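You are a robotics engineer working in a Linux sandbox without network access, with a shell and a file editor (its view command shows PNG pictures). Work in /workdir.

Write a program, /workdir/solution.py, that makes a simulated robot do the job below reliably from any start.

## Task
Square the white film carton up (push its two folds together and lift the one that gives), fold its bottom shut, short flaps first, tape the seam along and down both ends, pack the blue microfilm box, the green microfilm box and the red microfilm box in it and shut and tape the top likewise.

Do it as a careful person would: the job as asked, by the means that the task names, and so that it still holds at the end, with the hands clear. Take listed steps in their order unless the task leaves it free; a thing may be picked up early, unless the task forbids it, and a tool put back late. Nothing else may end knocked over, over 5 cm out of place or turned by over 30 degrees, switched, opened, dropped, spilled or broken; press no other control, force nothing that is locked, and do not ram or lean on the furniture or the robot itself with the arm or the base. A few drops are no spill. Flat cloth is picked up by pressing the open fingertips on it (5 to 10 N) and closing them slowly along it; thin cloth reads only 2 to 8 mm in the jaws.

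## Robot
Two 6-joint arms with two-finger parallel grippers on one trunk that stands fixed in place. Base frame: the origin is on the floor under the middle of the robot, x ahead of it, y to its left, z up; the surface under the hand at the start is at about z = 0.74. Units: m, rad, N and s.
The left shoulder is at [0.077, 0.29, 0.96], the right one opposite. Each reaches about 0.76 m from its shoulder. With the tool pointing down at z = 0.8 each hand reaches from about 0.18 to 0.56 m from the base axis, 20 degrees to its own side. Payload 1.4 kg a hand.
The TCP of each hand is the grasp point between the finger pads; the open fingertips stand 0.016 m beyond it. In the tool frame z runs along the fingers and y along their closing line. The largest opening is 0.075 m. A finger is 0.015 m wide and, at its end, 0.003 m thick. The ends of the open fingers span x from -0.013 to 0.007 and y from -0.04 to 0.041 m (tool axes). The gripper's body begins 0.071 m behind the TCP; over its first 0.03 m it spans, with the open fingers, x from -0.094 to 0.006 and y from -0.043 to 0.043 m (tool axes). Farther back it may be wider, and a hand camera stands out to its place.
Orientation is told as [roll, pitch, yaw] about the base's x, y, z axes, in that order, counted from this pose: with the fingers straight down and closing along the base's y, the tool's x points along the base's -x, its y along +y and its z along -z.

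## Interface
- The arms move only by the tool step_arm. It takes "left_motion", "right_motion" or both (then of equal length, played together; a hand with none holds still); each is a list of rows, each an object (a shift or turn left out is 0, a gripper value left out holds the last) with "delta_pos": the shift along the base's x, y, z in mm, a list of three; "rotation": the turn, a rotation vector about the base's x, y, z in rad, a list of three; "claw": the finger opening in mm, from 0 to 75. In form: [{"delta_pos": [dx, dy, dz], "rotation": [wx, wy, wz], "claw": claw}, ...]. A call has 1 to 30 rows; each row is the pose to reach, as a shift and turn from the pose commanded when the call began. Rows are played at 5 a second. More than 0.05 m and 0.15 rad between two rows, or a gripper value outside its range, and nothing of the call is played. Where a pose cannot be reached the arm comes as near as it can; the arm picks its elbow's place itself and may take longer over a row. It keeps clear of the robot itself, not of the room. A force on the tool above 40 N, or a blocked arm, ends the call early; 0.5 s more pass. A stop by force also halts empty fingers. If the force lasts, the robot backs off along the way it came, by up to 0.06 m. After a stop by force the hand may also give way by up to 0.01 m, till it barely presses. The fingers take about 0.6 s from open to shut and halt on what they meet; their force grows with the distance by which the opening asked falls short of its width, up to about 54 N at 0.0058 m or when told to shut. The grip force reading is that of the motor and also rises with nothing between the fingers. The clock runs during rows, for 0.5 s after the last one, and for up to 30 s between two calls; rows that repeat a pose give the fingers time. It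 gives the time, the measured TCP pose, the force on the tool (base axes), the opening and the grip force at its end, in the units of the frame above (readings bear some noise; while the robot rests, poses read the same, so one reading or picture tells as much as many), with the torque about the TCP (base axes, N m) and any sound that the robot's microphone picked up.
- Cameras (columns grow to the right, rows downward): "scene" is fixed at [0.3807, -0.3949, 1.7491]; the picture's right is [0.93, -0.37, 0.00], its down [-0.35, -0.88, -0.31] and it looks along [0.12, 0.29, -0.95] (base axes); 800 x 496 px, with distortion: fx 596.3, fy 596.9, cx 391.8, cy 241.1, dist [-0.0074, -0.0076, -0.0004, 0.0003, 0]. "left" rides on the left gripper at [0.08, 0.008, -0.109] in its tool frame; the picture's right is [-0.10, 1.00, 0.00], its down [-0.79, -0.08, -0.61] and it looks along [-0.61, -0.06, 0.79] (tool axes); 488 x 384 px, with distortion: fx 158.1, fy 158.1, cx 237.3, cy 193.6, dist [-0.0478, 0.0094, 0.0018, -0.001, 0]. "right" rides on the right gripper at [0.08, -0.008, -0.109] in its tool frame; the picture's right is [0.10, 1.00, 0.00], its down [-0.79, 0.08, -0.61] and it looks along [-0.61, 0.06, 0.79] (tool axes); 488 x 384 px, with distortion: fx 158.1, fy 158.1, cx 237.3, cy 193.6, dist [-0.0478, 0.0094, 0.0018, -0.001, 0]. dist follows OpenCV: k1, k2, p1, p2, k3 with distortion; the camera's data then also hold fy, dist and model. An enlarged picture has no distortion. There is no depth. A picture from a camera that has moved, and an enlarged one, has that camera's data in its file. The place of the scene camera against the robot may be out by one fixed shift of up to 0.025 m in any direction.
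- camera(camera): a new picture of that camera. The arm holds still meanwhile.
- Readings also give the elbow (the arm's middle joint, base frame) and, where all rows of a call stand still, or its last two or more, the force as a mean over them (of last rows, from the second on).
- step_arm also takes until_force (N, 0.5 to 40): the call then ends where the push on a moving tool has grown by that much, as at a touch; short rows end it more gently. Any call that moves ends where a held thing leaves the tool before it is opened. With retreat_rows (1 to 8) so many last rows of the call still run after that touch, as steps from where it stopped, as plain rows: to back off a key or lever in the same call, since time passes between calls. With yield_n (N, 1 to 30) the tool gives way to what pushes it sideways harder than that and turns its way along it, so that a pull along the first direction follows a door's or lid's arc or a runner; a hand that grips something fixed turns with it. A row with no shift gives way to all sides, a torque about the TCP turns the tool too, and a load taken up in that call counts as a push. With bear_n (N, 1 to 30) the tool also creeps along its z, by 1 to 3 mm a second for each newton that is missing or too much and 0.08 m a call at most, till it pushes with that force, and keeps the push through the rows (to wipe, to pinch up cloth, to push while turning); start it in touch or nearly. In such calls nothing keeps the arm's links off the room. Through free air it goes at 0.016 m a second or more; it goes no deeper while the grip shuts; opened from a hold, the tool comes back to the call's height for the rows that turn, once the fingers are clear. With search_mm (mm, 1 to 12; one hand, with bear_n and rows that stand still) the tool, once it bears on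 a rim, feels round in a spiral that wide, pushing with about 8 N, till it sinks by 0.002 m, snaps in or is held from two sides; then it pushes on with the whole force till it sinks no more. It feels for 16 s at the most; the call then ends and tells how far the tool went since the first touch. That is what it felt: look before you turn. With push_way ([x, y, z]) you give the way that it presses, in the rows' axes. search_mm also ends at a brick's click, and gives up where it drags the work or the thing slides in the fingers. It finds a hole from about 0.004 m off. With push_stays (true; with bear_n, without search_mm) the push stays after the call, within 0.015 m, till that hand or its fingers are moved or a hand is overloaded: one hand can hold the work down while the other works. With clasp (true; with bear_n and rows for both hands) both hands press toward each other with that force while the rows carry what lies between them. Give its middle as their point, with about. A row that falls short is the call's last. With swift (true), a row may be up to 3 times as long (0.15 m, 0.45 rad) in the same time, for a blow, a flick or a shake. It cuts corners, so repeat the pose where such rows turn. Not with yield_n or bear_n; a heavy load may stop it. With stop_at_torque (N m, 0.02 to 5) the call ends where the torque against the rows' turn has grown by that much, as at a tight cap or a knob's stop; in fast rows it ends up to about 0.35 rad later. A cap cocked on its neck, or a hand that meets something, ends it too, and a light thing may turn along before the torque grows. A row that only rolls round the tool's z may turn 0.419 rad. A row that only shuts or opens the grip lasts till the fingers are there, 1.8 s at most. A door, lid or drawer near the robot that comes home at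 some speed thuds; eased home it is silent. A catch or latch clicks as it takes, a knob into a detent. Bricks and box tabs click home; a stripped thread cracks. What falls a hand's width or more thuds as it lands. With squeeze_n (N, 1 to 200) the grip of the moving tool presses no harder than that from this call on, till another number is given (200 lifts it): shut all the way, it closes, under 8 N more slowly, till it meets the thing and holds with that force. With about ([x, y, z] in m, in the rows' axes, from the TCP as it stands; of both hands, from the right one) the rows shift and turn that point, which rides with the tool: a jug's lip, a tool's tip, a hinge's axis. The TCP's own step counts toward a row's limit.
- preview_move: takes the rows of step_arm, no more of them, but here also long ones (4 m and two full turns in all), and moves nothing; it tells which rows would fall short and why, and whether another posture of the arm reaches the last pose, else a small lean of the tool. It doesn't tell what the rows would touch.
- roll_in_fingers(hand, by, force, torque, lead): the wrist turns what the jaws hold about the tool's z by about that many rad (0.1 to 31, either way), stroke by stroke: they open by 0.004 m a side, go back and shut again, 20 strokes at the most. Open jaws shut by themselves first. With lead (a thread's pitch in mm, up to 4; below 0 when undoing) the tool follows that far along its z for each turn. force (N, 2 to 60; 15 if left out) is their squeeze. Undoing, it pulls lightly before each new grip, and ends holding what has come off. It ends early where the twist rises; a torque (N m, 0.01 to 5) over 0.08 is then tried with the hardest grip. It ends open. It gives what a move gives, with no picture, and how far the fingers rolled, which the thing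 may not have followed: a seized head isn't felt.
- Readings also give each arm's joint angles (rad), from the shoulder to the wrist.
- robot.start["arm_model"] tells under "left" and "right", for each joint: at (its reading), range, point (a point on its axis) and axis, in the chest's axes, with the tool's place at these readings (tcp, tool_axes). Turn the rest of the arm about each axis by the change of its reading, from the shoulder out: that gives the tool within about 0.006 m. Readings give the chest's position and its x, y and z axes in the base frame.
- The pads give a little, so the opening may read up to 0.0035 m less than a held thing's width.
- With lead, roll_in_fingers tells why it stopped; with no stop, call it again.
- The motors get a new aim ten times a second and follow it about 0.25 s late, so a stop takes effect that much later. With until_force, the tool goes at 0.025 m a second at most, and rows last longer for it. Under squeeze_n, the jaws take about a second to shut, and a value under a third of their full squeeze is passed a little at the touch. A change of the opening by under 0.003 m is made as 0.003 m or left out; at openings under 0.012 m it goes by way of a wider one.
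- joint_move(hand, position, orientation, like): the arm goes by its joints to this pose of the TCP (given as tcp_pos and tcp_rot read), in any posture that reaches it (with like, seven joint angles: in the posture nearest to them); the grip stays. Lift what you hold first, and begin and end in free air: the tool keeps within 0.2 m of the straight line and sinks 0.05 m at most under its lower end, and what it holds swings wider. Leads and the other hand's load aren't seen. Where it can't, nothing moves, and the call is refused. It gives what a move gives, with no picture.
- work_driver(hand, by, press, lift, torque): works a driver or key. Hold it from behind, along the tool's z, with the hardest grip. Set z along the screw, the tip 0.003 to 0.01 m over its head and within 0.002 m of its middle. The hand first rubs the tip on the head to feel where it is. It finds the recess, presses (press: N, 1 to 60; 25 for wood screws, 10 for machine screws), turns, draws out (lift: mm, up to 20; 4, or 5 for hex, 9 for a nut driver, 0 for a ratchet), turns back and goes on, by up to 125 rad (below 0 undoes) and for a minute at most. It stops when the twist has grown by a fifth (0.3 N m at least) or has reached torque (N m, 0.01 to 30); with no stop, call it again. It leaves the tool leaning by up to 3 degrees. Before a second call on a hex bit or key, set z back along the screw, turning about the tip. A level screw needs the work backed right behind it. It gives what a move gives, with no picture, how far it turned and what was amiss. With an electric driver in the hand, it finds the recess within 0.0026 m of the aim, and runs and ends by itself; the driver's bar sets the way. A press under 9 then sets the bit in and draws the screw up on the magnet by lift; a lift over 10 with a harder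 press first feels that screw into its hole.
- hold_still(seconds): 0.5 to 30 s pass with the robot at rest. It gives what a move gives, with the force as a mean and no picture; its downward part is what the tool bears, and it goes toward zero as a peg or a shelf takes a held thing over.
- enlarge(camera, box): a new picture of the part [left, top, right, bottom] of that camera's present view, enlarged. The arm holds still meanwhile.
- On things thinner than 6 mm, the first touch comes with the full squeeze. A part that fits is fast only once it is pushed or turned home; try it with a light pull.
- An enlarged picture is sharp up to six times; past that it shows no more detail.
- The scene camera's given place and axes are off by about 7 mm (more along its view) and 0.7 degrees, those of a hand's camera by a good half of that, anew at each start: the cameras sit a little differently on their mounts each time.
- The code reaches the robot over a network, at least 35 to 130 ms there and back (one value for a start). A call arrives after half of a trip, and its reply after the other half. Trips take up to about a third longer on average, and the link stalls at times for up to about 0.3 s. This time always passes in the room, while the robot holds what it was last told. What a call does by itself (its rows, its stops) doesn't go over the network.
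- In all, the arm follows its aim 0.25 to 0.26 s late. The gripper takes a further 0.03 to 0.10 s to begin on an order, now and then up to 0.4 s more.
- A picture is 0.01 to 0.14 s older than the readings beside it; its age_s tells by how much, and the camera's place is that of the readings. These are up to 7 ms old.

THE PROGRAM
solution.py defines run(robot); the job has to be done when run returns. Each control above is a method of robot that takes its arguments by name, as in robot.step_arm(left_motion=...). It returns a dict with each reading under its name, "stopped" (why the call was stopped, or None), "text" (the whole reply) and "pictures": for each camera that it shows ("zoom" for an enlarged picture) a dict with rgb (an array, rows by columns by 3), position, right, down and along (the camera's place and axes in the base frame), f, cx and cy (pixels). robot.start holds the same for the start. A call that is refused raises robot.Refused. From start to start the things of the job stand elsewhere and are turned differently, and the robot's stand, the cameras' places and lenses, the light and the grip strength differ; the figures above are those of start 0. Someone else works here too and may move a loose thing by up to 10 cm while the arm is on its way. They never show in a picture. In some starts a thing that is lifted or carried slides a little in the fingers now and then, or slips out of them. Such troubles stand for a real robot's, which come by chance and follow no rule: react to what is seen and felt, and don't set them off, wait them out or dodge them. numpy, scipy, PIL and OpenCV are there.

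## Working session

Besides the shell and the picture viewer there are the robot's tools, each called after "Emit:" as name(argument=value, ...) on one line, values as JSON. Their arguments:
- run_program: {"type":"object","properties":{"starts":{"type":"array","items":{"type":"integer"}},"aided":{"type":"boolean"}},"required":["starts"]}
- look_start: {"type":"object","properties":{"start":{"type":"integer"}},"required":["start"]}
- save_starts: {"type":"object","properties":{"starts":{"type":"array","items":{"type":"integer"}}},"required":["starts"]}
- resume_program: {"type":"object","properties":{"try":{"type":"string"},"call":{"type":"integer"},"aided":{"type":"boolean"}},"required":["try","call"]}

Start 0 reads:
time_s: 0.0
left_tcp_pos: [0.303, 0.1419, 1.0115]
left_tcp_rot: [0.0, -0.004, -0.002]
left_ft_force: [-0.4, 1.0, -0.3]
left_ft_torque: [0.01, -0.01, 0.01]
left_width: 0.0749
left_finger_force: 0.0
left_joint angles: [0.504, 0.218, 0.0, 1.456, 1.464, 1.573, 0.503]
left_elbow: [0.127, 0.2631, 1.2179]
right_tcp_pos: [0.3048, -0.1374, 1.0117]
right_tcp_rot: [0.005, -0.002, 0.003]
right_ft_force: [-1.5, -0.4, -0.8]
right_ft_torque: [-0.01, 0.01, 0.0]
right_width: 0.0749
right_finger_force: 0.0
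right_joint angles: [0.511, 0.232, 0.0, 1.44, 1.468, 1.567, 0.51]
right_elbow: [0.1299, -0.2599, 1.2171]
chest position: [-0.0001, -0.0, 0.9599]
chest axes: [[1.0, 0.0004, 0.0], [-0.0004, 1.0, 0.0], [0.0, 0.0, 1.0]]
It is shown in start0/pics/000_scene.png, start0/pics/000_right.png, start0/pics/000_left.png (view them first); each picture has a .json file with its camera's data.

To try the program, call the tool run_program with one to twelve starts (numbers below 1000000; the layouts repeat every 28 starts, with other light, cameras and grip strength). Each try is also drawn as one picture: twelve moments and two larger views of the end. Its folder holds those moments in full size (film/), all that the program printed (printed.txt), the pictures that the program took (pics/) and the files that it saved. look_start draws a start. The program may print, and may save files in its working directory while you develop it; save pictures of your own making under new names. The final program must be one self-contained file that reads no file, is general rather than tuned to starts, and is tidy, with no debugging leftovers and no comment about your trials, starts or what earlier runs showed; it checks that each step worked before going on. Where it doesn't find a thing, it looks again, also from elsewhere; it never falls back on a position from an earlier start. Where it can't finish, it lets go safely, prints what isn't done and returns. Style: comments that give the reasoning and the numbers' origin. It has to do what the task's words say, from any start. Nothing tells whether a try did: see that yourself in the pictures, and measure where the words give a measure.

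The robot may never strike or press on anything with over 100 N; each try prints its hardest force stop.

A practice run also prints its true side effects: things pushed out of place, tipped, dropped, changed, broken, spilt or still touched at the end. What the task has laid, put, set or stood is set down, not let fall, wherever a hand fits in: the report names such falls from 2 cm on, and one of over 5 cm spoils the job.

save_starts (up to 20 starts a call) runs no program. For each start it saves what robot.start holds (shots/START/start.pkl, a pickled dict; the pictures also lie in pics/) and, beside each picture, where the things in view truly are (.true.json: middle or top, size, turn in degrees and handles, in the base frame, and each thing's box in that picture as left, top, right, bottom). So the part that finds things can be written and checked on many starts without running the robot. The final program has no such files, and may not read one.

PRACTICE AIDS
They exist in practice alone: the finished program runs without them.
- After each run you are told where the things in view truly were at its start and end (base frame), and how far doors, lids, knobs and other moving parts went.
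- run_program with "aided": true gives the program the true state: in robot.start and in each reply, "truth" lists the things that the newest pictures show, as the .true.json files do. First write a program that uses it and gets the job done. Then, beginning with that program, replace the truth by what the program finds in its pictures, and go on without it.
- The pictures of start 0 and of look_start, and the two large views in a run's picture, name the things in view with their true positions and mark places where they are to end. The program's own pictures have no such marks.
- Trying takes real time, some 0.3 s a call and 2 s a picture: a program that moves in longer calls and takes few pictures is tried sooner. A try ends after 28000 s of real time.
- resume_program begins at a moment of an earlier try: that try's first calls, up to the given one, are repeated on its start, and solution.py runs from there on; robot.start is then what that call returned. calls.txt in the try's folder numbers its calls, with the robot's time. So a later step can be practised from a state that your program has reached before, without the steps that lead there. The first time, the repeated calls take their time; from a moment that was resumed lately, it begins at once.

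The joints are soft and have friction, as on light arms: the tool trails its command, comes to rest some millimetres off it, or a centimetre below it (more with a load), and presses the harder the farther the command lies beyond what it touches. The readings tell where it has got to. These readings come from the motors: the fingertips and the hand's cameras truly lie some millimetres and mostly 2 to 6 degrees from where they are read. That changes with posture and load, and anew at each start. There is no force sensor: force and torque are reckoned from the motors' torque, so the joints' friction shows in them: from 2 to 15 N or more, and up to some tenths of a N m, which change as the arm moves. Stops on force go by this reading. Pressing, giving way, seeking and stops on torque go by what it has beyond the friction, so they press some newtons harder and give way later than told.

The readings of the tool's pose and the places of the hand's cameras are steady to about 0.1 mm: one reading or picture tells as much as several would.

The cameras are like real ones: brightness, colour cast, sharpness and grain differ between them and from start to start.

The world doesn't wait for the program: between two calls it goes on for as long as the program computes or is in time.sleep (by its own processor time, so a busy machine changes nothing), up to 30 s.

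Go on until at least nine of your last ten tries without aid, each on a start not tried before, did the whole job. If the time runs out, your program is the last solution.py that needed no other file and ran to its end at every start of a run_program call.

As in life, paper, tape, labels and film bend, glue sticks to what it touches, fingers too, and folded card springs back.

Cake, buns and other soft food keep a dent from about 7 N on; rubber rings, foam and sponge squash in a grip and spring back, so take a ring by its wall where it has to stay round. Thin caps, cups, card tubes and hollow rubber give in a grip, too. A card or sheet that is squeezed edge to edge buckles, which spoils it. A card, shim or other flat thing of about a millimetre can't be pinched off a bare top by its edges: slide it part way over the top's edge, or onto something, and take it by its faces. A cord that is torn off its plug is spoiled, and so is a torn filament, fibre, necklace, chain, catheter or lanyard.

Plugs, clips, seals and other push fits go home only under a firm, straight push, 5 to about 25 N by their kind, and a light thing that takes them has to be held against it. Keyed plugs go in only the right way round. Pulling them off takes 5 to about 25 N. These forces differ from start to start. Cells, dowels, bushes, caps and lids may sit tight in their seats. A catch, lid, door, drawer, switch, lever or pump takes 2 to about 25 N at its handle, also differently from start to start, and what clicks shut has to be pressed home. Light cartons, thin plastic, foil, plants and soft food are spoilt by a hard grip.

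```bash
cd /workdir; ls -laR . | head -50; nproc; free -g; python3 -V; pip list 2>/dev/null | head -50
```

```text
.:
total 16
drwxr-xr-x  4 agent agent 4096 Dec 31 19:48 .
drwxr-xr-x 22 root  root  4096 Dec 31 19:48 ..
drwxr-xr-x  2 agent agent 4096 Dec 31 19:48 pics
drwxr-xr-x  3 agent agent 4096 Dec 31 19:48 start0

./pics:
total 8
drwxr-xr-x 2 agent agent 4096 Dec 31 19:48 .
drwxr-xr-x 4 agent agent 4096 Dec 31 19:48 ..

./start0:
total 12
drwxr-xr-x 3 agent agent 4096 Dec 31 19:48 .
drwxr-xr-x 4 agent agent 4096 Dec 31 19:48 ..
drwxr-xr-x 2 agent agent 4096 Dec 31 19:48 pics

./start0/pics:
total 1100
drwxr-xr-x 2 agent agent   4096 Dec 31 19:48 .
drwxr-xr-x 3 agent agent   4096 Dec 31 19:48 ..
-rw-r--r-- 1 agent agent    275 Jan  1  1970 000_left.json
-rw-r--r-- 1 agent agent 243661 Jan  1  1970 000_left.png
-rw-r--r-- 1 agent agent    277 Jan  1  1970 000_right.json
-rw-r--r-- 1 agent agent 249309 Jan  1  1970 000_right.png
-rw-r--r-- 1 agent agent    279 Jan  1  1970 000_scene.json
-rw-r--r-- 1 agent agent 608285 Jan  1  1970 000_scene.png
2
               total        used        free      shared  buff/cache   available
Mem:               3           0           3           0           0           3
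Swap:              0           0           0
Python 3.13.15
```

View /workdir/start0/pics/000_scene.png

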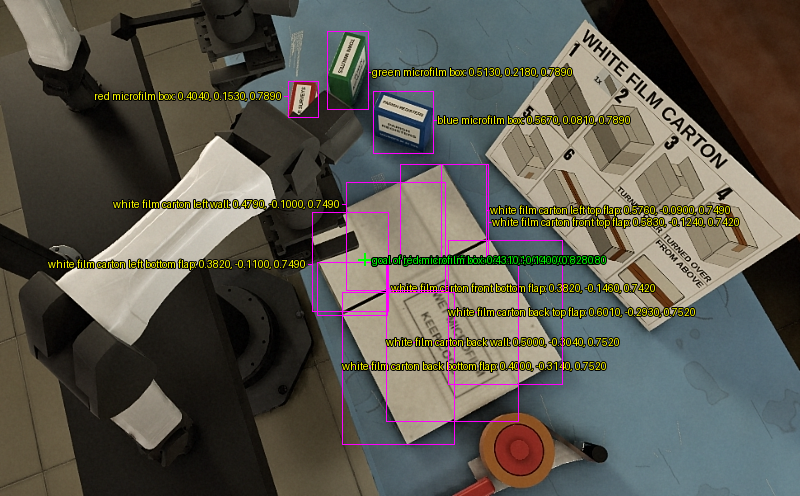

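View /workdir/start0/pics/000_right.png

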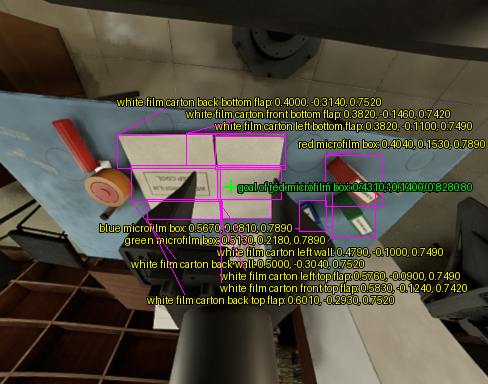

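View /workdir/start0/pics/000_left.png

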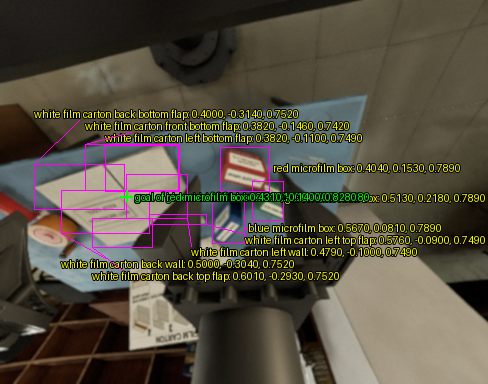

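Emit:
save_starts(starts=[0,1,2,3,4,5,6,7,8,9,10,11,12,13,14,15,16,17,18,19])

```text
shots/0: start.pkl, pics/000_scene.true.json, pics/000_right.true.json, pics/000_left.true.json
shots/1: start.pkl, pics/000_scene.true.json, pics/000_right.true.json, pics/000_left.true.json
shots/2: start.pkl, pics/000_scene.true.json, pics/000_right.true.json, pics/000_left.true.json
shots/3: start.pkl, pics/000_scene.true.json, pics/000_right.true.json, pics/000_left.true.json
shots/4: start.pkl, pics/000_scene.true.json, pics/000_right.true.json, pics/000_left.true.json
shots/5: start.pkl, pics/000_scene.true.json, pics/000_right.true.json, pics/000_left.true.json
shots/6: start.pkl, pics/000_scene.true.json, pics/000_right.true.json, pics/000_left.true.json
shots/7: start.pkl, pics/000_scene.true.json, pics/000_right.true.json, pics/000_left.true.json
shots/8: start.pkl, pics/000_scene.true.json, pics/000_right.true.json, pics/000_left.true.json
shots/9: start.pkl, pics/000_scene.true.json, pics/000_right.true.json, pics/000_left.true.json
shots/10: start.pkl, pics/000_scene.true.json, pics/000_right.true.json, pics/000_left.true.json
shots/11: start.pkl, pics/000_scene.true.json, pics/000_right.true.json, pics/000_left.true.json
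shots/12: start.pkl, pics/000_scene.true.json, pics/000_right.true.json, pics/000_left.true.json
shots/13: start.pkl, pics/000_scene.true.json, pics/000_right.true.json, pics/000_left.true.json
shots/14: start.pkl, pics/000_scene.true.json, pics/000_right.true.json, pics/000_left.true.json
shots/15: start.pkl, pics/000_scene.true.json, pics/000_right.true.json, pics/000_left.true.json
shots/16: start.pkl, pics/000_scene.true.json, pics/000_right.true.json, pics/000_left.true.json
shots/17: start.pkl, pics/000_scene.true.json, pics/000_right.true.json, pics/000_left.true.json
shots/18: start.pkl, pics/000_scene.true.json, pics/000_right.true.json, pics/000_left.true.json
shots/19: start.pkl, pics/000_scene.true.json, pics/000_right.true.json, pics/000_left.true.json
```

Emit:
save_starts(starts=[20,21,22,23,24,25,26,27])

```text
shots/20: start.pkl, pics/000_scene.true.json, pics/000_right.true.json, pics/000_left.true.json
shots/21: start.pkl, pics/000_scene.true.json, pics/000_right.true.json, pics/000_left.true.json
shots/22: start.pkl, pics/000_scene.true.json, pics/000_right.true.json, pics/000_left.true.json
shots/23: start.pkl, pics/000_scene.true.json, pics/000_right.true.json, pics/000_left.true.json
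shots/24: start.pkl, pics/000_scene.true.json, pics/000_right.true.json, pics/000_left.true.json
shots/25: start.pkl, pics/000_scene.true.json, pics/000_right.true.json, pics/000_left.true.json
shots/26: start.pkl, pics/000_scene.true.json, pics/000_right.true.json, pics/000_left.true.json
shots/27: start.pkl, pics/000_scene.true.json, pics/000_right.true.json, pics/000_left.true.json
```

```bash
cd /workdir; cat start0/pics/*.json; python3 -c "
import numpy, scipy, cv2, PIL; print(numpy.__version__, scipy.__version__, cv2.__version__, PIL.__version__)
import importlib
for m in ['matplotlib','mujoco','numba','sklearn','skimage','torch']:
    try:
        importlib.import_module(m); print(m,'ok')
    except Exception as e: print(m,'no')
"; which gcc g++
```

```text
{"position": [0.2223, 0.1502, 1.12], "right": [0.0977, 0.9952, 0.0009], "down": [0.7851, -0.0777, 0.6145], "along": [0.6117, -0.0593, -0.7889], "f": 158.1, "cx": 237.3, "cy": 193.6, "fy": 158.1, "dist": [-0.0478, 0.0094, 0.0018, -0.001, 0], "model": "radial", "age_s": 0.031}{"position": [0.2249, -0.1454, 1.1208], "right": [-0.1012, 0.9949, 0.0043], "down": [0.7861, 0.0772, 0.6133], "along": [0.6098, 0.0655, -0.7899], "f": 158.1, "cx": 237.3, "cy": 193.6, "fy": 158.1, "dist": [-0.0478, 0.0094, 0.0018, -0.001, 0], "model": "radial", "age_s": 0.024}{"position": [0.3807, -0.3949, 1.7491], "right": [0.9295, -0.3687, 0.0], "down": [-0.3502, -0.8829, -0.3128], "along": [0.1154, 0.2908, -0.9498], "f": 596.3, "cx": 391.8, "cy": 241.1, "fy": 596.9, "dist": [-0.0074, -0.0076, -0.0004, 0.0003, 0], "model": "radial", "age_s": 0.041}2.3.5 1.16.1 4.12.0 12.3.0
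matplotlib no
mujoco ok
numba no
sklearn no
skimage no
torch nowhich: no gcc in (/usr/local/sbin:/usr/local/bin:/usr/sbin:/usr/bin:/sbin:/bin)
which: no g++ in (/usr/local/sbin:/usr/local/bin:/usr/sbin:/usr/bin:/sbin:/bin)
```

```bash
cd /workdir; cat shots/0/pics/000_scene.true.json; echo; python3 -c "
import pickle,pprint
d=pickle.load(open('shots/0/start.pkl','rb'))
for k,v in d.items():
    if k=='pictures':
        for c,p in v.items(): print(c,{a:(b if a!='rgb' else b.shape) for a,b in p.items()})
    else:
        print(k); pprint.pprint(v,width=200)
"; python3 -c "import mujoco; print(mujoco.__version__)"
```

```text
{"time_s": 0.0, "things": [{"name": "blue microfilm box", "centre": [0.567, 0.081, 0.789], "size": [0.098, 0.04, 0.098], "yaw": -43.0, "tilt": 0, "foot_top_z": [0.74, 0.838], "box": [373, 91, 433, 153]}, {"name": "white film carton inside", "top": [0.431, -0.14, 0.828], "size": [0.228, 0.158], "yaw": -84.0}, {"name": "green microfilm box", "centre": [0.513, 0.218, 0.789], "size": [0.098, 0.04, 0.098], "yaw": -129.0, "tilt": 0, "foot_top_z": [0.74, 0.838], "box": [327, 31, 368, 109]}, {"name": "red microfilm box", "centre": [0.404, 0.153, 0.789], "size": [0.098, 0.04, 0.098], "yaw": 63.0, "tilt": 0, "foot_top_z": [0.74, 0.838], "box": [288, 81, 318, 117]}, {"name": "white film carton left bottom flap", "centre": [0.382, -0.11, 0.749], "handles": [[0.35, -0.141, 0.75]], "moves": "turns", "axis": [0.11, -0.99, 0.03], "pivot": [0.425, -0.106, 0.749], "now": 0.0, "shut_open": [90.0, 0.0], "box": [312, 212, 388, 311]}, {"name": "white film carton front bottom flap", "centre": [0.382, -0.146, 0.742], "handles": [[0.343, -0.11, 0.742]], "moves": "turns", "axis": [-0.11, 0.99, 0.0], "pivot": [0.425, -0.141, 0.742], "now": 0.0, "shut_open": [90.0, 0.0], "box":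 [317, 262, 387, 315]}, {"name": "white film carton left wall", "centre": [0.479, -0.1, 0.749], "moves": "turns", "axis": [-0.99, -0.11, 0.0], "pivot": [0.488, -0.184, 0.75], "now": 2.0, "shut_open": [90.0, 0.0], "box": [346, 182, 445, 290]}, {"name": "white film carton back bottom flap", "centre": [0.4, -0.314, 0.752], "handles": [[0.369, -0.357, 0.752]], "moves": "turns", "axis": [0.11, -0.99, 0.0], "pivot": [0.443, -0.31, 0.752], "now": 0.0, "shut_open": [90.0, 0.0], "box": [342, 292, 454, 444]}, {"name": "white film carton back wall", "centre": [0.5, -0.304, 0.752], "moves": "turns", "axis": [-0.99, -0.11, 0.0], "pivot": [0.513, -0.423, 0.75], "now": 178.0, "shut_open": [90.0, 0.0], "box": [386, 260, 518, 421]}, {"name": "white film carton left top flap", "centre": [0.576, -0.09, 0.749], "handles": [[0.61, -0.086, 0.749]], "moves": "turns", "axis": [-0.11, 0.99, -0.03], "pivot": [0.533, -0.094, 0.749], "now": 0.0, "shut_open": [90.0, 0.0], "box": [400, 164, 486, 260]}, {"name": "white film carton front top flap", "centre": [0.583, -0.124, 0.742], "handles": [[0.618, -0.121, 0.742]], "moves": "turns", "axis": [0.11, -0.99, 0.0], "pivot": [0.54, -0.129, 0.742], "now": 0.0, "shut_open": [90.0, 0.0], "box": [441, 164, 488, 261]}, {"name": "white film carton back top flap", "centre": [0.601, -0.293, 0.752], "handles": [[0.636, -0.29, 0.752]], "moves": "turns", "axis": [-0.11, 0.99, 0.0], "pivot": [0.558, -0.298, 0.752], "now": 0.0, "shut_open": [90.0, 0.0], "box": [448, 240, 562, 384]}]}
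stopped
None
text
('time_s: 0.0\n'
 'left_tcp_pos: [0.303, 0.1419, 1.0115]\n'
 'left_tcp_rot: [0.0, -0.004, -0.002]\n'
 'left_ft_force: [-0.4, 1.0, -0.3]\n'
 'left_ft_torque: [0.01, -0.01, 0.01]\n'
 'left_width: 0.0749\n'
 'left_finger_force: 0.0\n'
 'left_joint angles: [0.504, 0.218, 0.0, 1.456, 1.464, 1.573, 0.503]\n'
 'left_elbow: [0.127, 0.2631, 1.2179]\n'
 'right_tcp_pos: [0.3048, -0.1374, 1.0117]\n'
 'right_tcp_rot: [0.005, -0.002, 0.003]\n'
 'right_ft_force: [-1.5, -0.4, -0.8]\n'
 'right_ft_torque: [-0.01, 0.01, 0.0]\n'
 'right_width: 0.0749\n'
 'right_finger_force: 0.0\n'
 'right_joint angles: [0.511, 0.232, 0.0, 1.44, 1.468, 1.567, 0.51]\n'
 'right_elbow: [0.1299, -0.2599, 1.2171]\n'
 'chest position: [-0.0001, -0.0, 0.9599]\n'
 'chest axes: [[1.0, 0.0004, 0.0], [-0.0004, 1.0, 0.0], [0.0, 0.0, 1.0]]')
time_s
0.0
left_tcp_pos
[0.303, 0.1419, 1.0115]
left_tcp_rot
[0.0, -0.004, -0.002]
left_ft_force
[-0.4, 1.0, -0.3]
left_ft_torque
[0.01, -0.01, 0.01]
left_width
0.0749
left_finger_force
0.0
left_joint angles
[0.504, 0.218, 0.0, 1.456, 1.464, 1.573, 0.503]
left_elbow
[0.127, 0.2631, 1.2179]
right_tcp_pos
[0.3048, -0.1374, 1.0117]
right_tcp_rot
[0.005, -0.002, 0.003]
right_ft_force
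[-1.5, -0.4, -0.8]
right_ft_torque
[-0.01, 0.01, 0.0]
right_width
0.0749
right_finger_force
0.0
right_joint angles
[0.511, 0.232, 0.0, 1.44, 1.468, 1.567, 0.51]
right_elbow
[0.1299, -0.2599, 1.2171]
chest position
[-0.0001, -0.0, 0.9599]
chest axes
[[1.0, 0.0004, 0.0], [-0.0004, 1.0, 0.0], [0.0, 0.0, 1.0]]
scene {'position': array([ 0.3807, -0.3949,  1.7491]), 'right': array([ 0.9295, -0.3687,  0.    ]), 'down': array([-0.3502, -0.8829, -0.3128]), 'along': array([ 0.1154,  0.2908, -0.9498]), 'f': 596.3, 'cx': 391.8, 'cy': 241.1, 'fy': 596.9, 'dist': array([-0.0074, -0.0076, -0.0004,  0.0003,  0.    ]), 'model': 'radial', 'age_s': 0.041, 'rgb': (496, 800, 3)}
right {'position': array([ 0.2249, -0.1454,  1.1208]), 'right': array([-0.1012,  0.9949,  0.0043]), 'down': array([0.7861, 0.0772, 0.6133]), 'along': array([ 0.6098,  0.0655, -0.7899]), 'f': 158.1, 'cx': 237.3, 'cy': 193.6, 'fy': 158.1, 'dist': array([-0.0478,  0.0094,  0.0018, -0.001 ,  0.    ]), 'model': 'radial', 'age_s': 0.024, 'rgb': (384, 488, 3)}
left {'position': array([0.2223, 0.1502, 1.12  ]), 'right': array([9.770e-02, 9.952e-01, 9.000e-04]), 'down': array([ 0.7851, -0.0777,  0.6145]), 'along': array([ 0.6117, -0.0593, -0.7889]), 'f': 158.1, 'cx': 237.3, 'cy': 193.6, 'fy': 158.1, 'dist': array([-0.0478,  0.0094,  0.0018, -0.001 ,  0.    ]), 'model': 'radial', 'age_s': 0.031, 'rgb': (384, 488, 3)}
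arm_model
{'left': {'at': [0.50457, 0.21817, 0.0, 1.4563, 1.46416, 1.57289, 0.50283],
          'axis': [[0.0, 0.0, -1.0], [0.4835, 0.8753, 0.0], [0.0, 0.0, 0.0], [0.4835, 0.8753, 0.0], [0.4835, 0.8753, 0.0], [0.8753, -0.4835, 0.0029], [-0.0036, -0.0005, 1.0]],
          'point': [[0.06, 0.3, -0.0409], [0.0775, 0.2903, 0.0], [0.0775, 0.2903, 0.0], [0.1275, 0.2627, 0.2577], [0.3462, 0.1419, 0.2921], [0.381, 0.1227, 0.2182], [0.3466, 0.1418, 0.1828]],
          'range': [[-2.58309, 3.01942], [-1.53589, 2.05949], [0.0, 0.0], [0.03491, 3.05433], [-1.53589, 1.53589], [0.03491, 3.10669], [-2.05949, 2.05949]],
          'slides': [False, False, False, False, False, False, False],
          'tcp': [0.3031, 0.1419, 0.0516],
          'tool_axes': [[-1.0, 0.0018, -0.0036], [0.0018, 1.0, 0.0005], [0.0036, 0.0005, -1.0]]},
 'right': {'at': [0.51156, 0.23195, 0.0, 1.43937, 1.46695, 1.56765, 0.50929],
           'axis': [[0.0, 0.0, 1.0], [-0.4895, 0.872, 0.0], [0.0, 0.0, 0.0], [-0.4895, 0.872, 0.0], [-0.4895, 0.872, 0.0], [-0.872, -0.4895, -0.0034], [0.0014, 0.0044, -1.0]],
           'point': [[0.06, -0.3, -0.0409], [0.0774, -0.2902, 0.0], [0.0774, -0.2902, 0.0], [0.1303, -0.2605, 0.2569], [0.3481, -0.1382, 0.2921], [0.3828, -0.1188, 0.2182], [0.3484, -0.138, 0.1828]],
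           'range': [[-2.58309, 3.01942], [-1.53589, 2.05949], [0.0, 0.0], [0.03491, 3.05433], [-1.53589, 1.53589], [0.03491, 3.10669], [-2.05949, 2.05949]],
           'slides': [False, False, False, False, False, False, False],
           'tcp': [0.3046, -0.1375, 0.0517],
           'tool_axes': [[-1.0, -0.0023, -0.0014], [-0.0023, 1.0, 0.0044], [0.0014, 0.0044, -1.0]]}}
3.10.0
```

```bash
cd /workdir; mkdir -p v; python3 -c "
from PIL import Image
for g in range(0,28,6):
    W=Image.new('RGB',(1600,496*3))
    for i in range(6):
        if g+i<28:
            W.paste(Image.open(f'shots/{g+i}/pics/000_scene.png'),((i%2)*800,(i//2)*496))
    W.save(f'v/m{g}.jpg',quality=88)
"
```

```text
(no output)
```

View /workdir/v/m0.jpg

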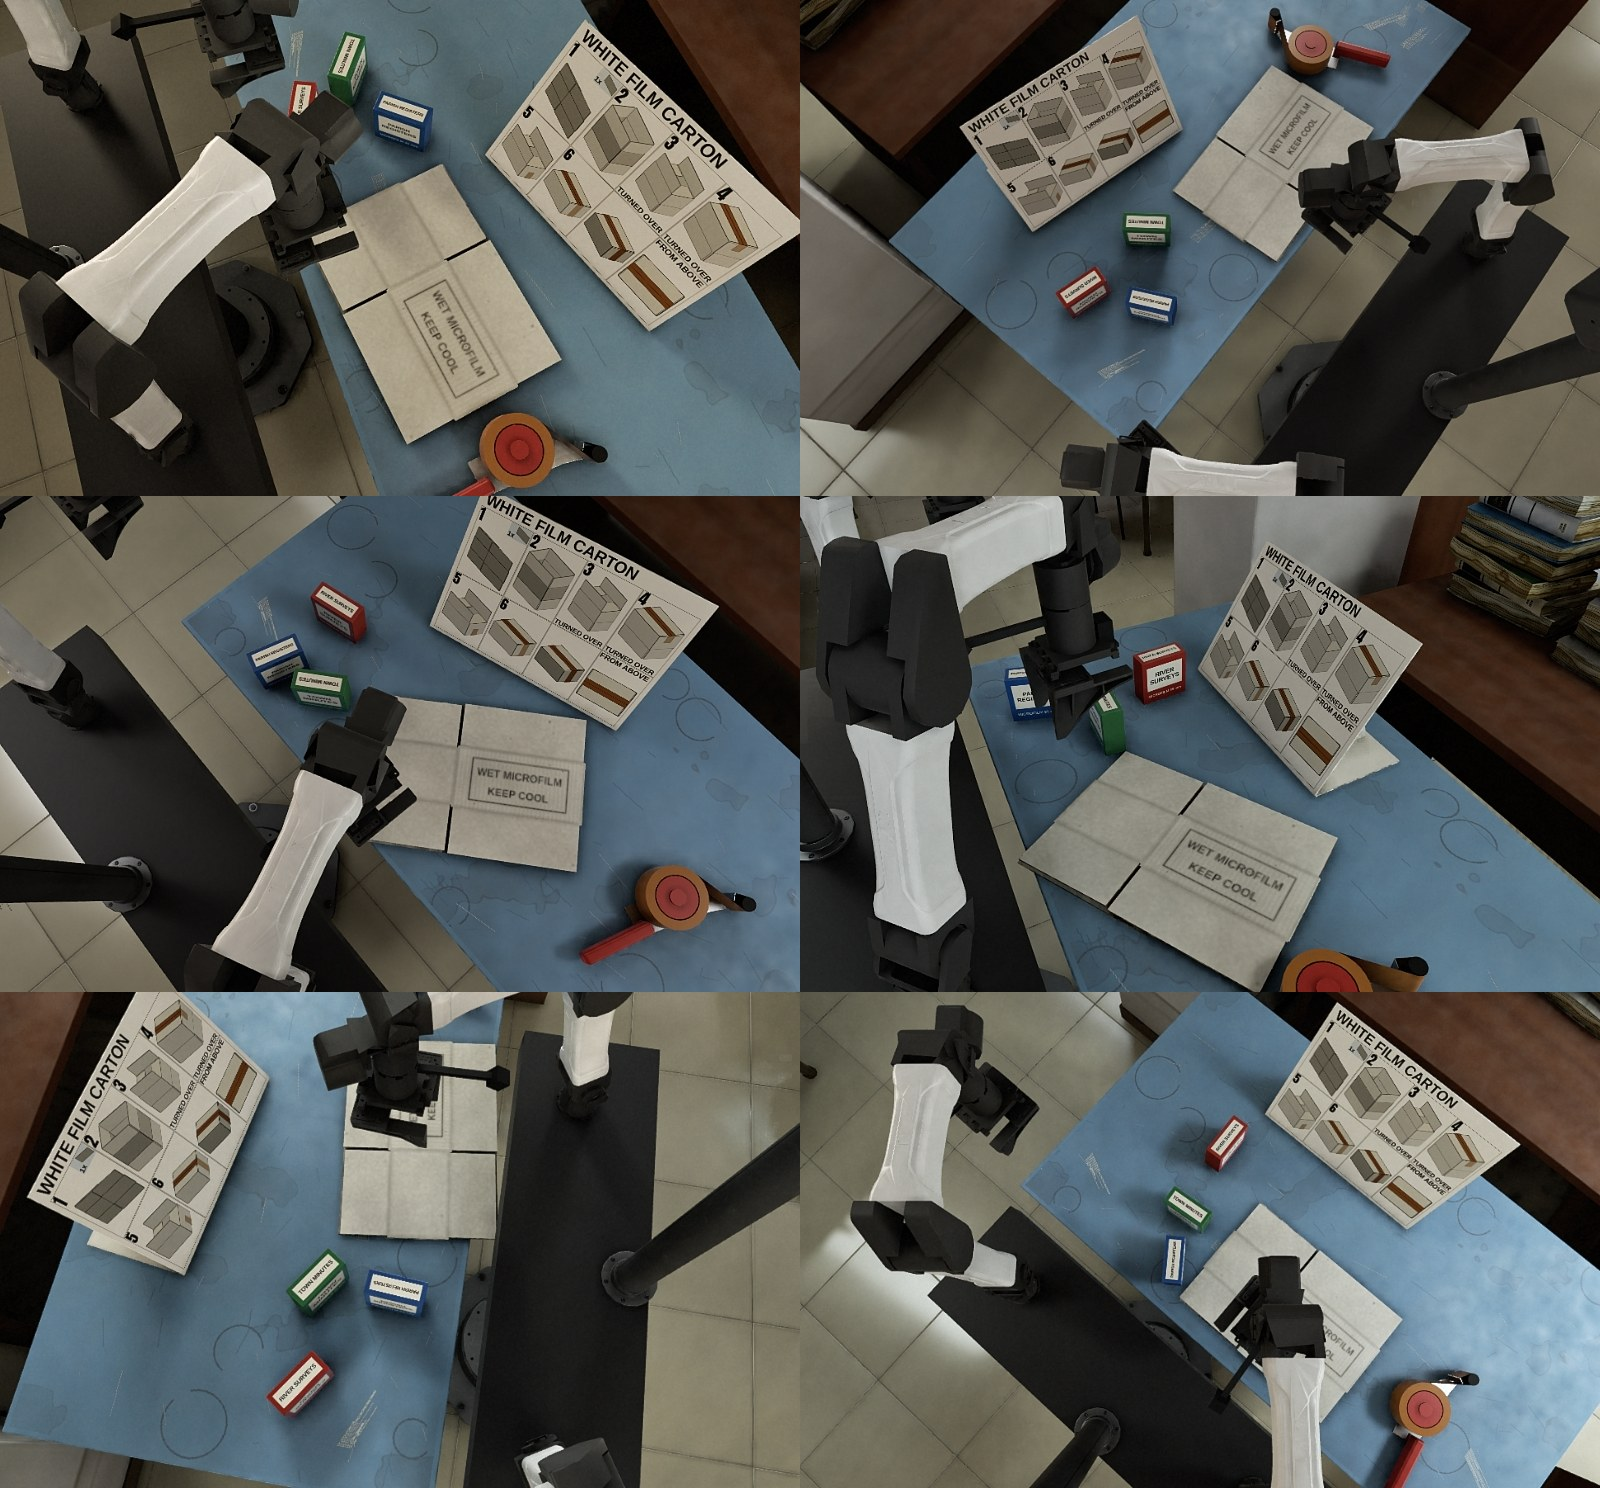

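View /workdir/v/m6.jpg

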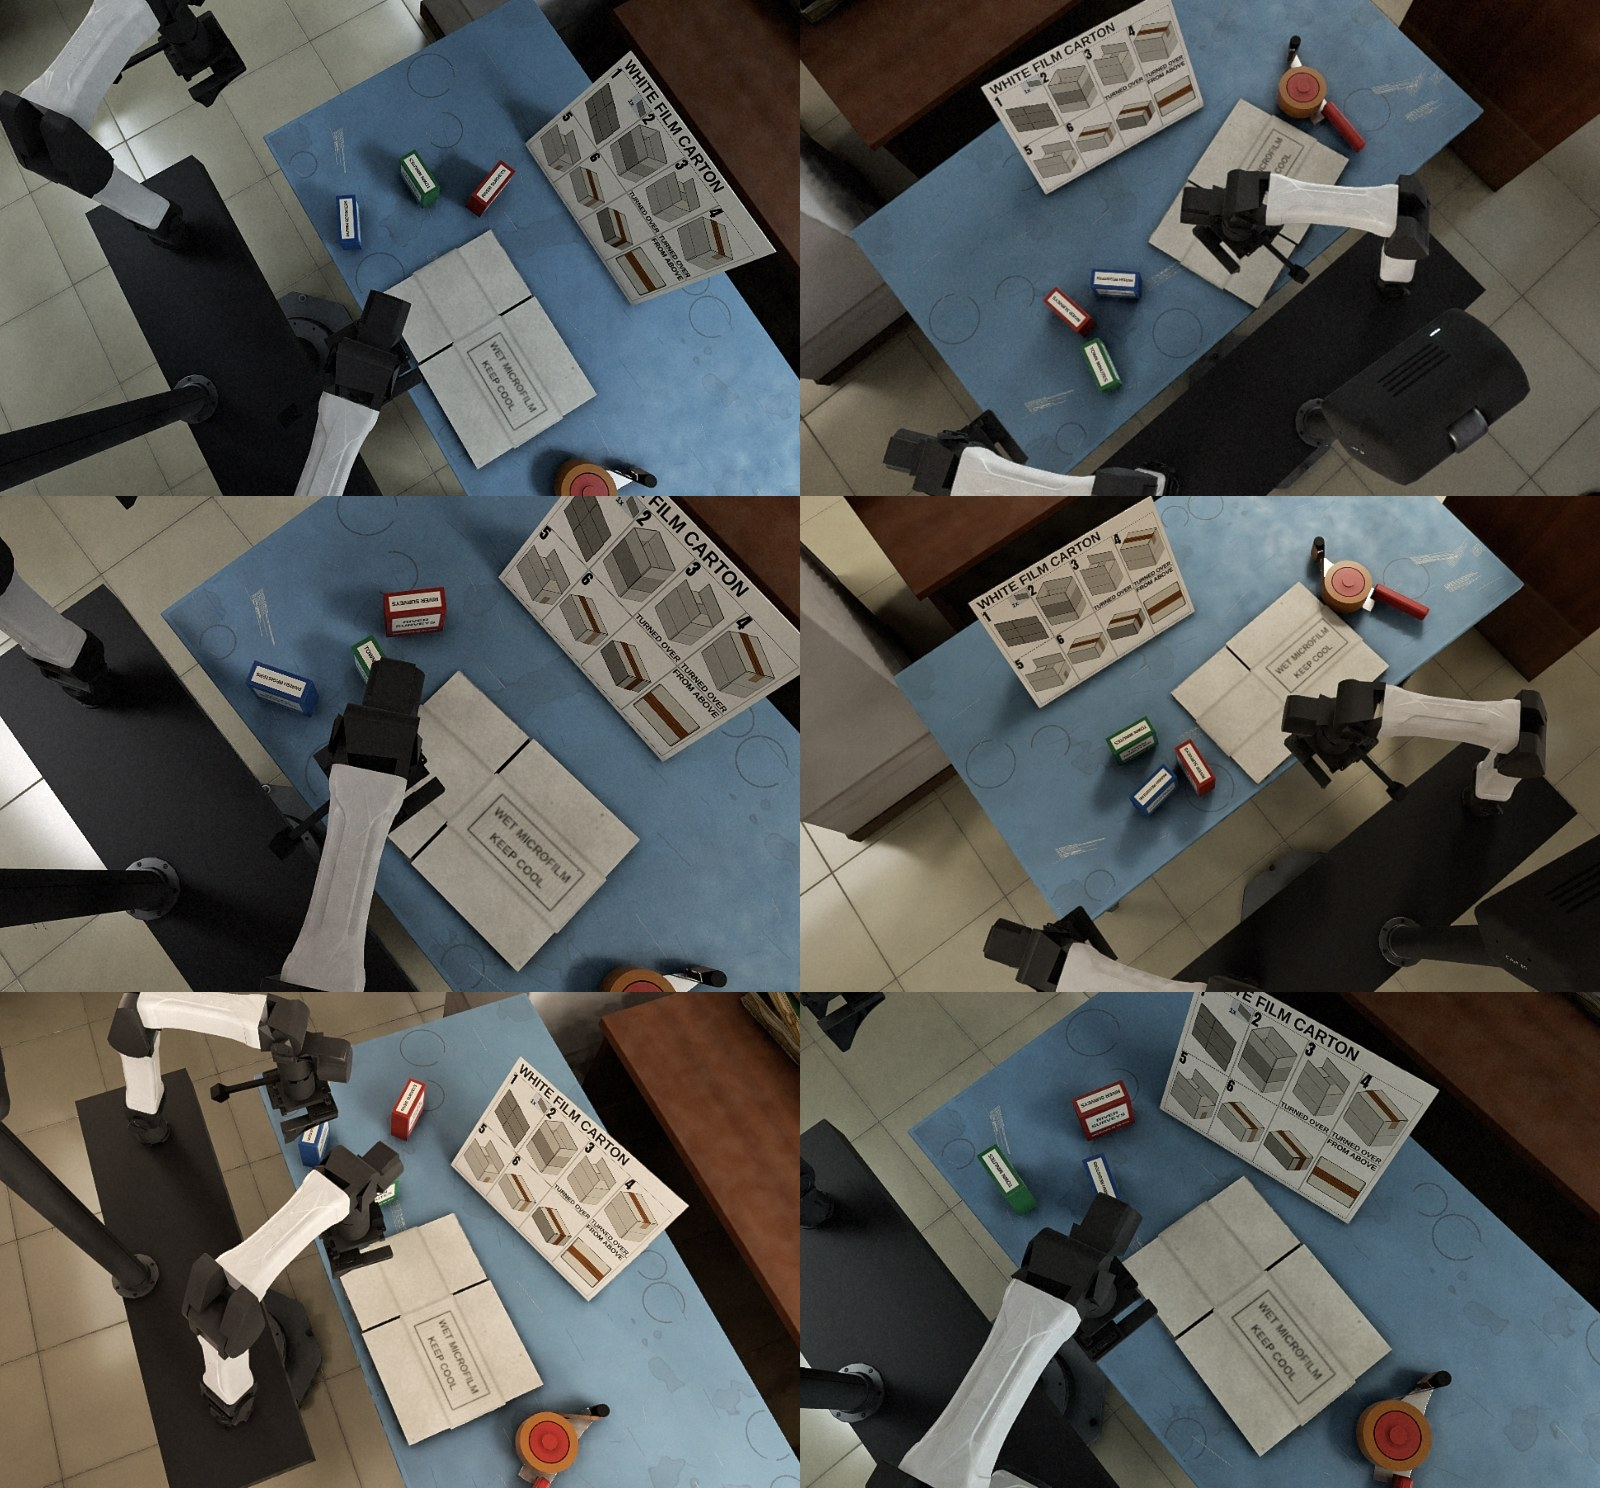

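```bash
cd /workdir; python3 -c "
import json,pickle
for s in range(28):
    T={}
    for c in ['scene','left','right']:
        for t in json.load(open(f'shots/{s}/pics/000_{c}.true.json'))['things']: T[t['name']]=t
    d=pickle.load(open(f'shots/{s}/start.pkl','rb'))
    i=T.get('white film carton inside',{})
    print(s,i.get('top'),i.get('size'),i.get('yaw'),[ (n[:3],T[n]['centre'][:2],T[n]['yaw']) for n in T if 'microfilm' in n], T['red microfilm box']['size'],T['red microfilm box']['foot_top_z'], d['pictures']['scene']['position'],d['pictures']['scene']['f'],[n for n in T if 'microfilm' not in n and 'carton' not in n])
"
```

```text
0 [0.431, -0.14, 0.828] [0.228, 0.158] -84.0 [('blu', [0.567, 0.081], -43.0), ('gre', [0.513, 0.218], -129.0), ('red', [0.404, 0.153], 63.0)] [0.098, 0.04, 0.098] [0.74, 0.838] [ 0.3807 -0.3949  1.7491] 596.3 []
1 [0.464, -0.163, 0.828] [0.228, 0.158] -87.0 [('blu', [0.51, 0.204], 26.0), ('gre', [0.625, 0.081], 37.0), ('red', [0.638, 0.27], 75.0)] [0.098, 0.04, 0.098] [0.74, 0.838] [0.2564 0.4021 2.152 ] 673.9 []
2 [0.429, -0.209, 0.828] [0.228, 0.158] -50.0 [('blu', [0.391, 0.169], -16.0), ('gre', [0.416, 0.07], 129.0), ('red', [0.543, 0.171], -76.0)] [0.098, 0.04, 0.098] [0.74, 0.838] [ 0.2841 -0.2849  1.8341] 585.5 []
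3 [0.322, -0.115, 0.828] [0.228, 0.158] -58.0 [('blu', [0.314, 0.274], -16.0), ('gre', [0.409, 0.144], -93.0), ('red', [0.557, 0.227], 4.0)] [0.098, 0.04, 0.098] [0.74, 0.838] [ 0.148  -0.6757  1.4769] 583.8 []
4 [0.258, -0.173, 0.828] [0.228, 0.158] -82.0 [('blu', [0.314, 0.071], -4.0), ('gre', [0.444, 0.076], -123.0), ('red', [0.437, 0.243], -124.0)] [0.098, 0.04, 0.098] [0.74, 0.838] [0.2593 0.2936 1.8082] 630.8 []
5 [0.338, -0.065, 0.828] [0.228, 0.158] -90.0 [('blu', [0.3, 0.109], 36.0), ('gre', [0.403, 0.159], -84.0), ('red', [0.572, 0.194], 3.0)] [0.098, 0.04, 0.098] [0.74, 0.838] [0.2576 0.0313 1.8409] 494.4 []
6 [0.438, -0.115, 0.828] [0.228, 0.158] -90.0 [('blu', [0.371, 0.161], 64.0), ('gre', [0.546, 0.168], 91.0), ('red', [0.665, 0.073], 20.0)] [0.098, 0.04, 0.098] [0.74, 0.838] [ 0.3328 -0.0736  1.8535] 515.6 []
7 [0.318, -0.164, 0.828] [0.228, 0.158] -72.0 [('blu', [0.428, 0.119], 46.0), ('gre', [0.315, 0.25], 165.0), ('red', [0.444, 0.231], 8.0)] [0.098, 0.04, 0.098] [0.74, 0.838] [0.099  0.1808 2.1829] 673.9 []
8 [0.358, -0.144, 0.828] [0.228, 0.158] -84.0 [('blu', [0.284, 0.138], 122.0), ('gre', [0.419, 0.062], -99.0), ('red', [0.533, 0.108], 148.0)] [0.098, 0.04, 0.098] [0.74, 0.838] [ 0.2481 -0.1945  1.8502] 673.9 []
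9 [0.46, -0.11, 0.828] [0.228, 0.158] -86.0 [('blu', [0.477, 0.188], 98.0), ('gre', [0.592, 0.159], 83.0), ('red', [0.464, 0.091], -6.0)] [0.098, 0.04, 0.098] [0.74, 0.838] [0.204  0.2726 2.1651] 673.9 []
10 [0.414, -0.177, 0.828] [0.228, 0.158] -88.0 [('blu', [0.377, 0.208], -123.0), ('gre', [0.453, 0.039], 7.0), ('red', [0.596, 0.201], 44.0)] [0.098, 0.04, 0.098] [0.74, 0.838] [ 0.2695 -0.5455  2.0544] 662.5 []
11 [0.472, -0.204, 0.828] [0.228, 0.158] -94.0 [('blu', [0.456, 0.03], 70.0), ('gre', [0.337, 0.16], 85.0), ('red', [0.553, 0.153], 163.0)] [0.098, 0.04, 0.098] [0.74, 0.838] [ 0.31   -0.3525  1.8385] 628.3 []
12 [0.394, -0.129, 0.828] [0.228, 0.158] -94.0 [('blu', [0.313, 0.127], 71.0), ('gre', [0.504, 0.075], 73.0), ('red', [0.3, 0.021], 179.0)] [0.098, 0.04, 0.098] [0.74, 0.838] [0.0589 0.0582 2.1032] 673.9 []
13 [0.423, -0.189, 0.828] [0.228, 0.158] -75.0 [('blu', [0.422, 0.045], -108.0), ('gre', [0.566, 0.087], -91.0), ('red', [0.665, 0.041], -72.0)] [0.098, 0.04, 0.098] [0.74, 0.838] [0.3551 0.0805 1.8673] 576.9 []
14 [0.491, -0.071, 0.828] [0.228, 0.158] -106.0 [('blu', [0.426, 0.233], -90.0), ('gre', [0.674, 0.22], -40.0), ('red', [0.55, 0.204], 105.0)] [0.098, 0.04, 0.098] [0.74, 0.838] [0.2813 0.2367 1.8368] 548.1 []
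15 [0.388, -0.164, 0.828] [0.228, 0.158] -102.0 [('blu', [0.449, 0.213], 163.0), ('gre', [0.494, 0.057], 91.0), ('red', [0.356, 0.07], -162.0)] [0.098, 0.04, 0.098] [0.74, 0.838] [0.0578 0.0811 2.1984] 673.9 []
16 [0.361, -0.067, 0.828] [0.228, 0.158] -85.0 [('blu', [0.476, 0.282], 83.0), ('gre', [0.288, 0.125], 18.0), ('red', [0.371, 0.252], 146.0)] [0.098, 0.04, 0.098] [0.74, 0.838] [ 0.1306 -0.3337  2.0672] 673.9 []
17 [0.411, -0.032, 0.828] [0.228, 0.158] -98.0 [('blu', [0.399, 0.298], 108.0), ('gre', [0.367, 0.154], 35.0), ('red', [0.536, 0.299], -79.0)] [0.098, 0.04, 0.098] [0.74, 0.838] [0.1484 0.22   1.8072] 577.8 []
18 [0.438, -0.165, 0.828] [0.228, 0.158] -90.0 [('blu', [0.598, 0.175], 159.0), ('gre', [0.369, 0.087], 62.0), ('red', [0.611, 0.024], 95.0)] [0.098, 0.04, 0.098] [0.74, 0.838] [0.1477 0.1546 2.1661] 673.9 []
19 [0.388, -0.187, 0.828] [0.228, 0.158] -84.0 [('blu', [0.407, 0.163], -13.0), ('gre', [0.456, 0.026], -47.0), ('red', [0.57, 0.226], 107.0)] [0.098, 0.04, 0.098] [0.74, 0.838] [ 0.3439 -0.5744  1.6777] 471.9 []
20 [0.386, -0.02, 0.828] [0.228, 0.158] -100.0 [('blu', [0.407, 0.16], 9.0), ('gre', [0.347, 0.227], 5.0), ('red', [0.556, 0.254], 4.0)] [0.098, 0.04, 0.098] [0.74, 0.838] [ 0.1538 -0.1465  2.0805] 673.9 []
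21 [0.303, -0.1, 0.828] [0.228, 0.158] -98.0 [('blu', [0.39, 0.113], -151.0), ('gre', [0.376, 0.226], 35.0), ('red', [0.53, 0.061], -89.0)] [0.098, 0.04, 0.098] [0.74, 0.838] [-0.1147  0.043   2.1916] 673.9 []
22 [0.427, -0.093, 0.828] [0.228, 0.158] -93.0 [('blu', [0.553, 0.131], -164.0), ('gre', [0.406, 0.156], 96.0), ('red', [0.549, 0.267], -142.0)] [0.098, 0.04, 0.098] [0.74, 0.838] [0.0707 0.5096 1.678 ] 673.9 []
23 [0.385, -0.078, 0.828] [0.228, 0.158] -77.0 [('blu', [0.532, 0.347], 80.0), ('gre', [0.469, 0.176], -178.0), ('red', [0.662, 0.261], -124.0)] [0.098, 0.04, 0.098] [0.74, 0.838] [ 0.168  -0.555   1.5323] 526.7 []
24 [0.356, -0.152, 0.828] [0.228, 0.158] -94.0 [('blu', [0.303, 0.185], 11.0), ('gre', [0.463, 0.15], -100.0), ('red', [0.475, 0.054], 5.0)] [0.098, 0.04, 0.098] [0.74, 0.838] [0.1275 0.455  2.1263] 673.9 []
25 [0.433, -0.165, 0.828] [0.228, 0.158] -76.0 [('blu', [0.495, 0.072], -171.0), ('gre', [0.48, 0.194], 109.0), ('red', [0.694, 0.037], -100.0)] [0.098, 0.04, 0.098] [0.74, 0.838] [0.3302 0.2309 1.8288] 673.9 []
26 [0.412, -0.025, 0.828] [0.228, 0.158] -97.0 [('blu', [0.31, 0.171], -170.0), ('gre', [0.457, 0.26], -40.0), ('red', [0.501, 0.149], 162.0)] [0.098, 0.04, 0.098] [0.74, 0.838] [0.0036 0.1072 2.106 ] 673.9 []
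27 [0.419, -0.126, 0.828] [0.228, 0.158] -98.0 [('blu', [0.436, 0.24], 102.0), ('gre', [0.547, 0.079], 19.0), ('red', [0.672, 0.229], 69.0)] [0.098, 0.04, 0.098] [0.74, 0.838] [ 0.294  -0.0969  1.8498] 547.8 []
```

```bash
cd /workdir; cat > solution.py <<'EOF'
import numpy as np
def run(robot):
    print([a for a in dir(robot) if not a.startswith('__')])
    for b in ([420,0,730,240],[560,340,780,480],[370,190,600,390]):
        r=robot.enlarge(camera='scene',box=b)
        print(r['text'])
        print({k:(v if k!='rgb' else v.shape) for k,v in r['pictures']['zoom'].items()})
    print(robot.start.get('truth'))
EOF
```

```text
(no output)
```

Emit:
run_program(starts=[2], aided=true)

```text
start 2: the program ran to its end; ended at 0 s after 3 calls; force stops 0; side effects: none; picture: runs/003_start2/film.png
truly, at the start (base frame, m): white film carton middle [0.469, -0.175, 0.742], turned -50.0 degrees; blue microfilm box middle [0.391, 0.169, 0.789], turned -16.0 degrees; white film carton inside top [0.429, -0.209, 0.828], turned -50.0 degrees; green microfilm box middle [0.416, 0.07, 0.789], turned 129.0 degrees; red microfilm box middle [0.543, 0.171, 0.789], turned -76.0 degrees; white film carton left bottom flap middle [0.372, -0.212, 0.749], turned to 0.0 degrees (shut 90.0, open 0.0); white film carton front bottom flap middle [0.391, -0.241, 0.742], turned to 0.0 degrees (shut 90.0, open 0.0); white film carton left wall middle [0.446, -0.149, 0.749], turned to 2.0 degrees (shut 90.0, open 0.0); white film carton left top flap middle [0.52, -0.085, 0.749], turned to 0.0 degrees (shut 90.0, open 0.0); white film carton front top flap middle [0.546, -0.11, 0.742], turned to 0.0 degrees (shut 90.0, open 0.0); white film carton back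 bottom flap middle [0.501, -0.37, 0.752], turned to 0.0 degrees (shut 90.0, open 0.0); white film carton back wall middle [0.579, -0.305, 0.752], turned to 178.0 degrees (shut 90.0, open 0.0)
truly, at the end (base frame, m): white film carton middle [0.469, -0.175, 0.742], turned -50.0 degrees; blue microfilm box middle [0.391, 0.169, 0.789], turned -16.0 degrees; white film carton inside top [0.429, -0.209, 0.828], turned -50.0 degrees; green microfilm box middle [0.416, 0.07, 0.789], turned 129.0 degrees; red microfilm box middle [0.543, 0.171, 0.789], turned -76.0 degrees; white film carton left bottom flap middle [0.372, -0.212, 0.749], turned to 0.0 degrees (shut 90.0, open 0.0); white film carton front bottom flap middle [0.391, -0.241, 0.742], turned to 0.0 degrees (shut 90.0, open 0.0); white film carton left wall middle [0.446, -0.149, 0.749], turned to 2.0 degrees (shut 90.0, open 0.0); white film carton left top flap middle [0.52, -0.085, 0.749], turned to 0.0 degrees (shut 90.0, open 0.0); white film carton front top flap middle [0.546, -0.11, 0.742], turned to 0.0 degrees (shut 90.0, open 0.0); white film carton back bottom flap middle [0.501, -0.37, 0.752], turned to 0.0 degrees (shut 90.0, open 0.0); white film carton back wall middle [0.579, -0.305, 0.752], turned to 178.0 degrees (shut 90.0, open 0.0)
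truly, parts that move: white film carton left bottom flap turns from 90 (shut) to 0 (open) degrees: 0 at the start, 0 to 0 on the way, 0 at the end; white film carton front bottom flap turns from 90 (shut) to 0 (open) degrees: 0 at the start, 0 to 0 on the way, 0 at the end; white film carton left wall turns from 90 (shut) to 0 (open) degrees: 2 at the start, 2 to 2 on the way, 2 at the end; white film carton left top flap turns from 90 (shut) to 0 (open) degrees: 0 at the start, 0 to 0 on the way, 0 at the end; white film carton front top flap turns from 90 (shut) to 0 (open) degrees: 0 at the start, 0 to 0 on the way, 0 at the end; white film carton back bottom flap turns from 90 (shut) to 0 (open) degrees: 0 at the start, 0 to 0 on the way, 0 at the end; white film carton back wall turns from 90 (shut) to 0 (open) degrees: 178 at the start, 178 to 178 on the way, 178 at the end
0.2841, -0.2849,  1.8341]), 'right': array([ 0.7588, -0.6513,  0.    ]), 'down': array([-0.6298, -0.7337, -0.255 ]), 'along': array([ 0.1661,  0.1935, -0.9669]), 'f': 1460.0, 'cx': 167.1, 'cy': 127.3, 'age_s': 0.099, 'rgb': (499, 800, 3)}
[{'name': 'white film carton', 'centre': [0.469, -0.175, 0.742], 'size': [0.24, 0.116, 0.004], 'yaw': -50.0, 'tilt': 0, 'foot_top_z': [0.74, 0.743]}, {'name': 'blue microfilm box', 'centre': [0.391, 0.169, 0.789], 'size': [0.098, 0.04, 0.098], 'yaw': -16.0, 'tilt': 0, 'foot_top_z': [0.74, 0.838]}, {'name': 'white film carton inside', 'top': [0.429, -0.209, 0.828], 'size': [0.228, 0.158], 'yaw': -50.0}, {'name': 'green microfilm box', 'centre': [0.416, 0.07, 0.789], 'size': [0.098, 0.04, 0.098], 'yaw': 129.0, 'tilt': 0, 'foot_top_z': [0.74, 0.838]}, {'name': 'red microfilm box', 'centre': [0.543, 0.171, 0.789], 'size': [0.098, 0.04, 0.098], 'yaw': -76.0, 'tilt':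 0, 'foot_top_z': [0.74, 0.838]}, {'name': 'white film carton left bottom flap', 'centre': [0.372, -0.212, 0.749], 'handles': [[0.363, -0.255, 0.75]], 'moves': 'turns', 'axis': [0.65, -0.76, 0.03], 'pivot': [0.405, -0.184, 0.749], 'now': 0.0, 'shut_open': [90.0, 0.0]}, {'name': 'white film carton front bottom flap', 'centre': [0.391, -0.241, 0.742], 'handles': [[0.34, -0.234, 0.742]], 'moves': 'turns', 'axis': [-0.65, 0.76, 0.0], 'pivot': [0.424, -0.213, 0.742], 'now': 0.0, 'shut_open': [90.0, 0.0]}, {'name': 'white film carton left wall', 'centre': [0.446, -0.149, 0.749], 'moves': 'turns', 'axis': [-0.76, -0.65, 0.0], 'pivot': [0.501, -0.213, 0.75], 'now': 2.0, 'shut_open': [90.0, 0.0]}, {'name': 'white film carton left top flap', 'centre': [0.52, -0.085, 0.749], 'handles': [[0.547, -0.063, 0.749]], 'moves': 'turns', 'axis': [-0.65, 0.76, -0.03], 'pivot': [0.487, -0.113, 0.749], 'now': 0.0, 'shut_open': [90.0, 0.0]}, {'name': 'white film carton front top flap', 'centre': [0.546, -0.11, 0.742], 'handles': [[0.572, -0.087, 0.742]], 'moves': 'turns', 'axis': [0.65, -0.76, 0.0], 'pivot': [0.513, -0.138, 0.742], 'now': 0.0, 'shut_open': [90.0, 0.0]}, {'name': 'white film carton back bottom flap', 'centre': [0.501, -0.37, 0.752], 'handles': [[0.5, -0.423, 0.752]], 'moves': 'turns', 'axis': [0.65, -0.76, 0.0], 'pivot': [0.534, -0.342, 0.752], 'now': 0.0, 'shut_open': [90.0, 0.0]}, {'name': 'white film carton back wall', 'centre': [0.579, -0.305, 0.752], 'moves': 'turns', 'axis': [-0.76, -0.65, 0.0], 'pivot': [0.656, -0.396, 0.75], 'now': 178.0, 'shut_open': [90.0, 0.0]}]
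```

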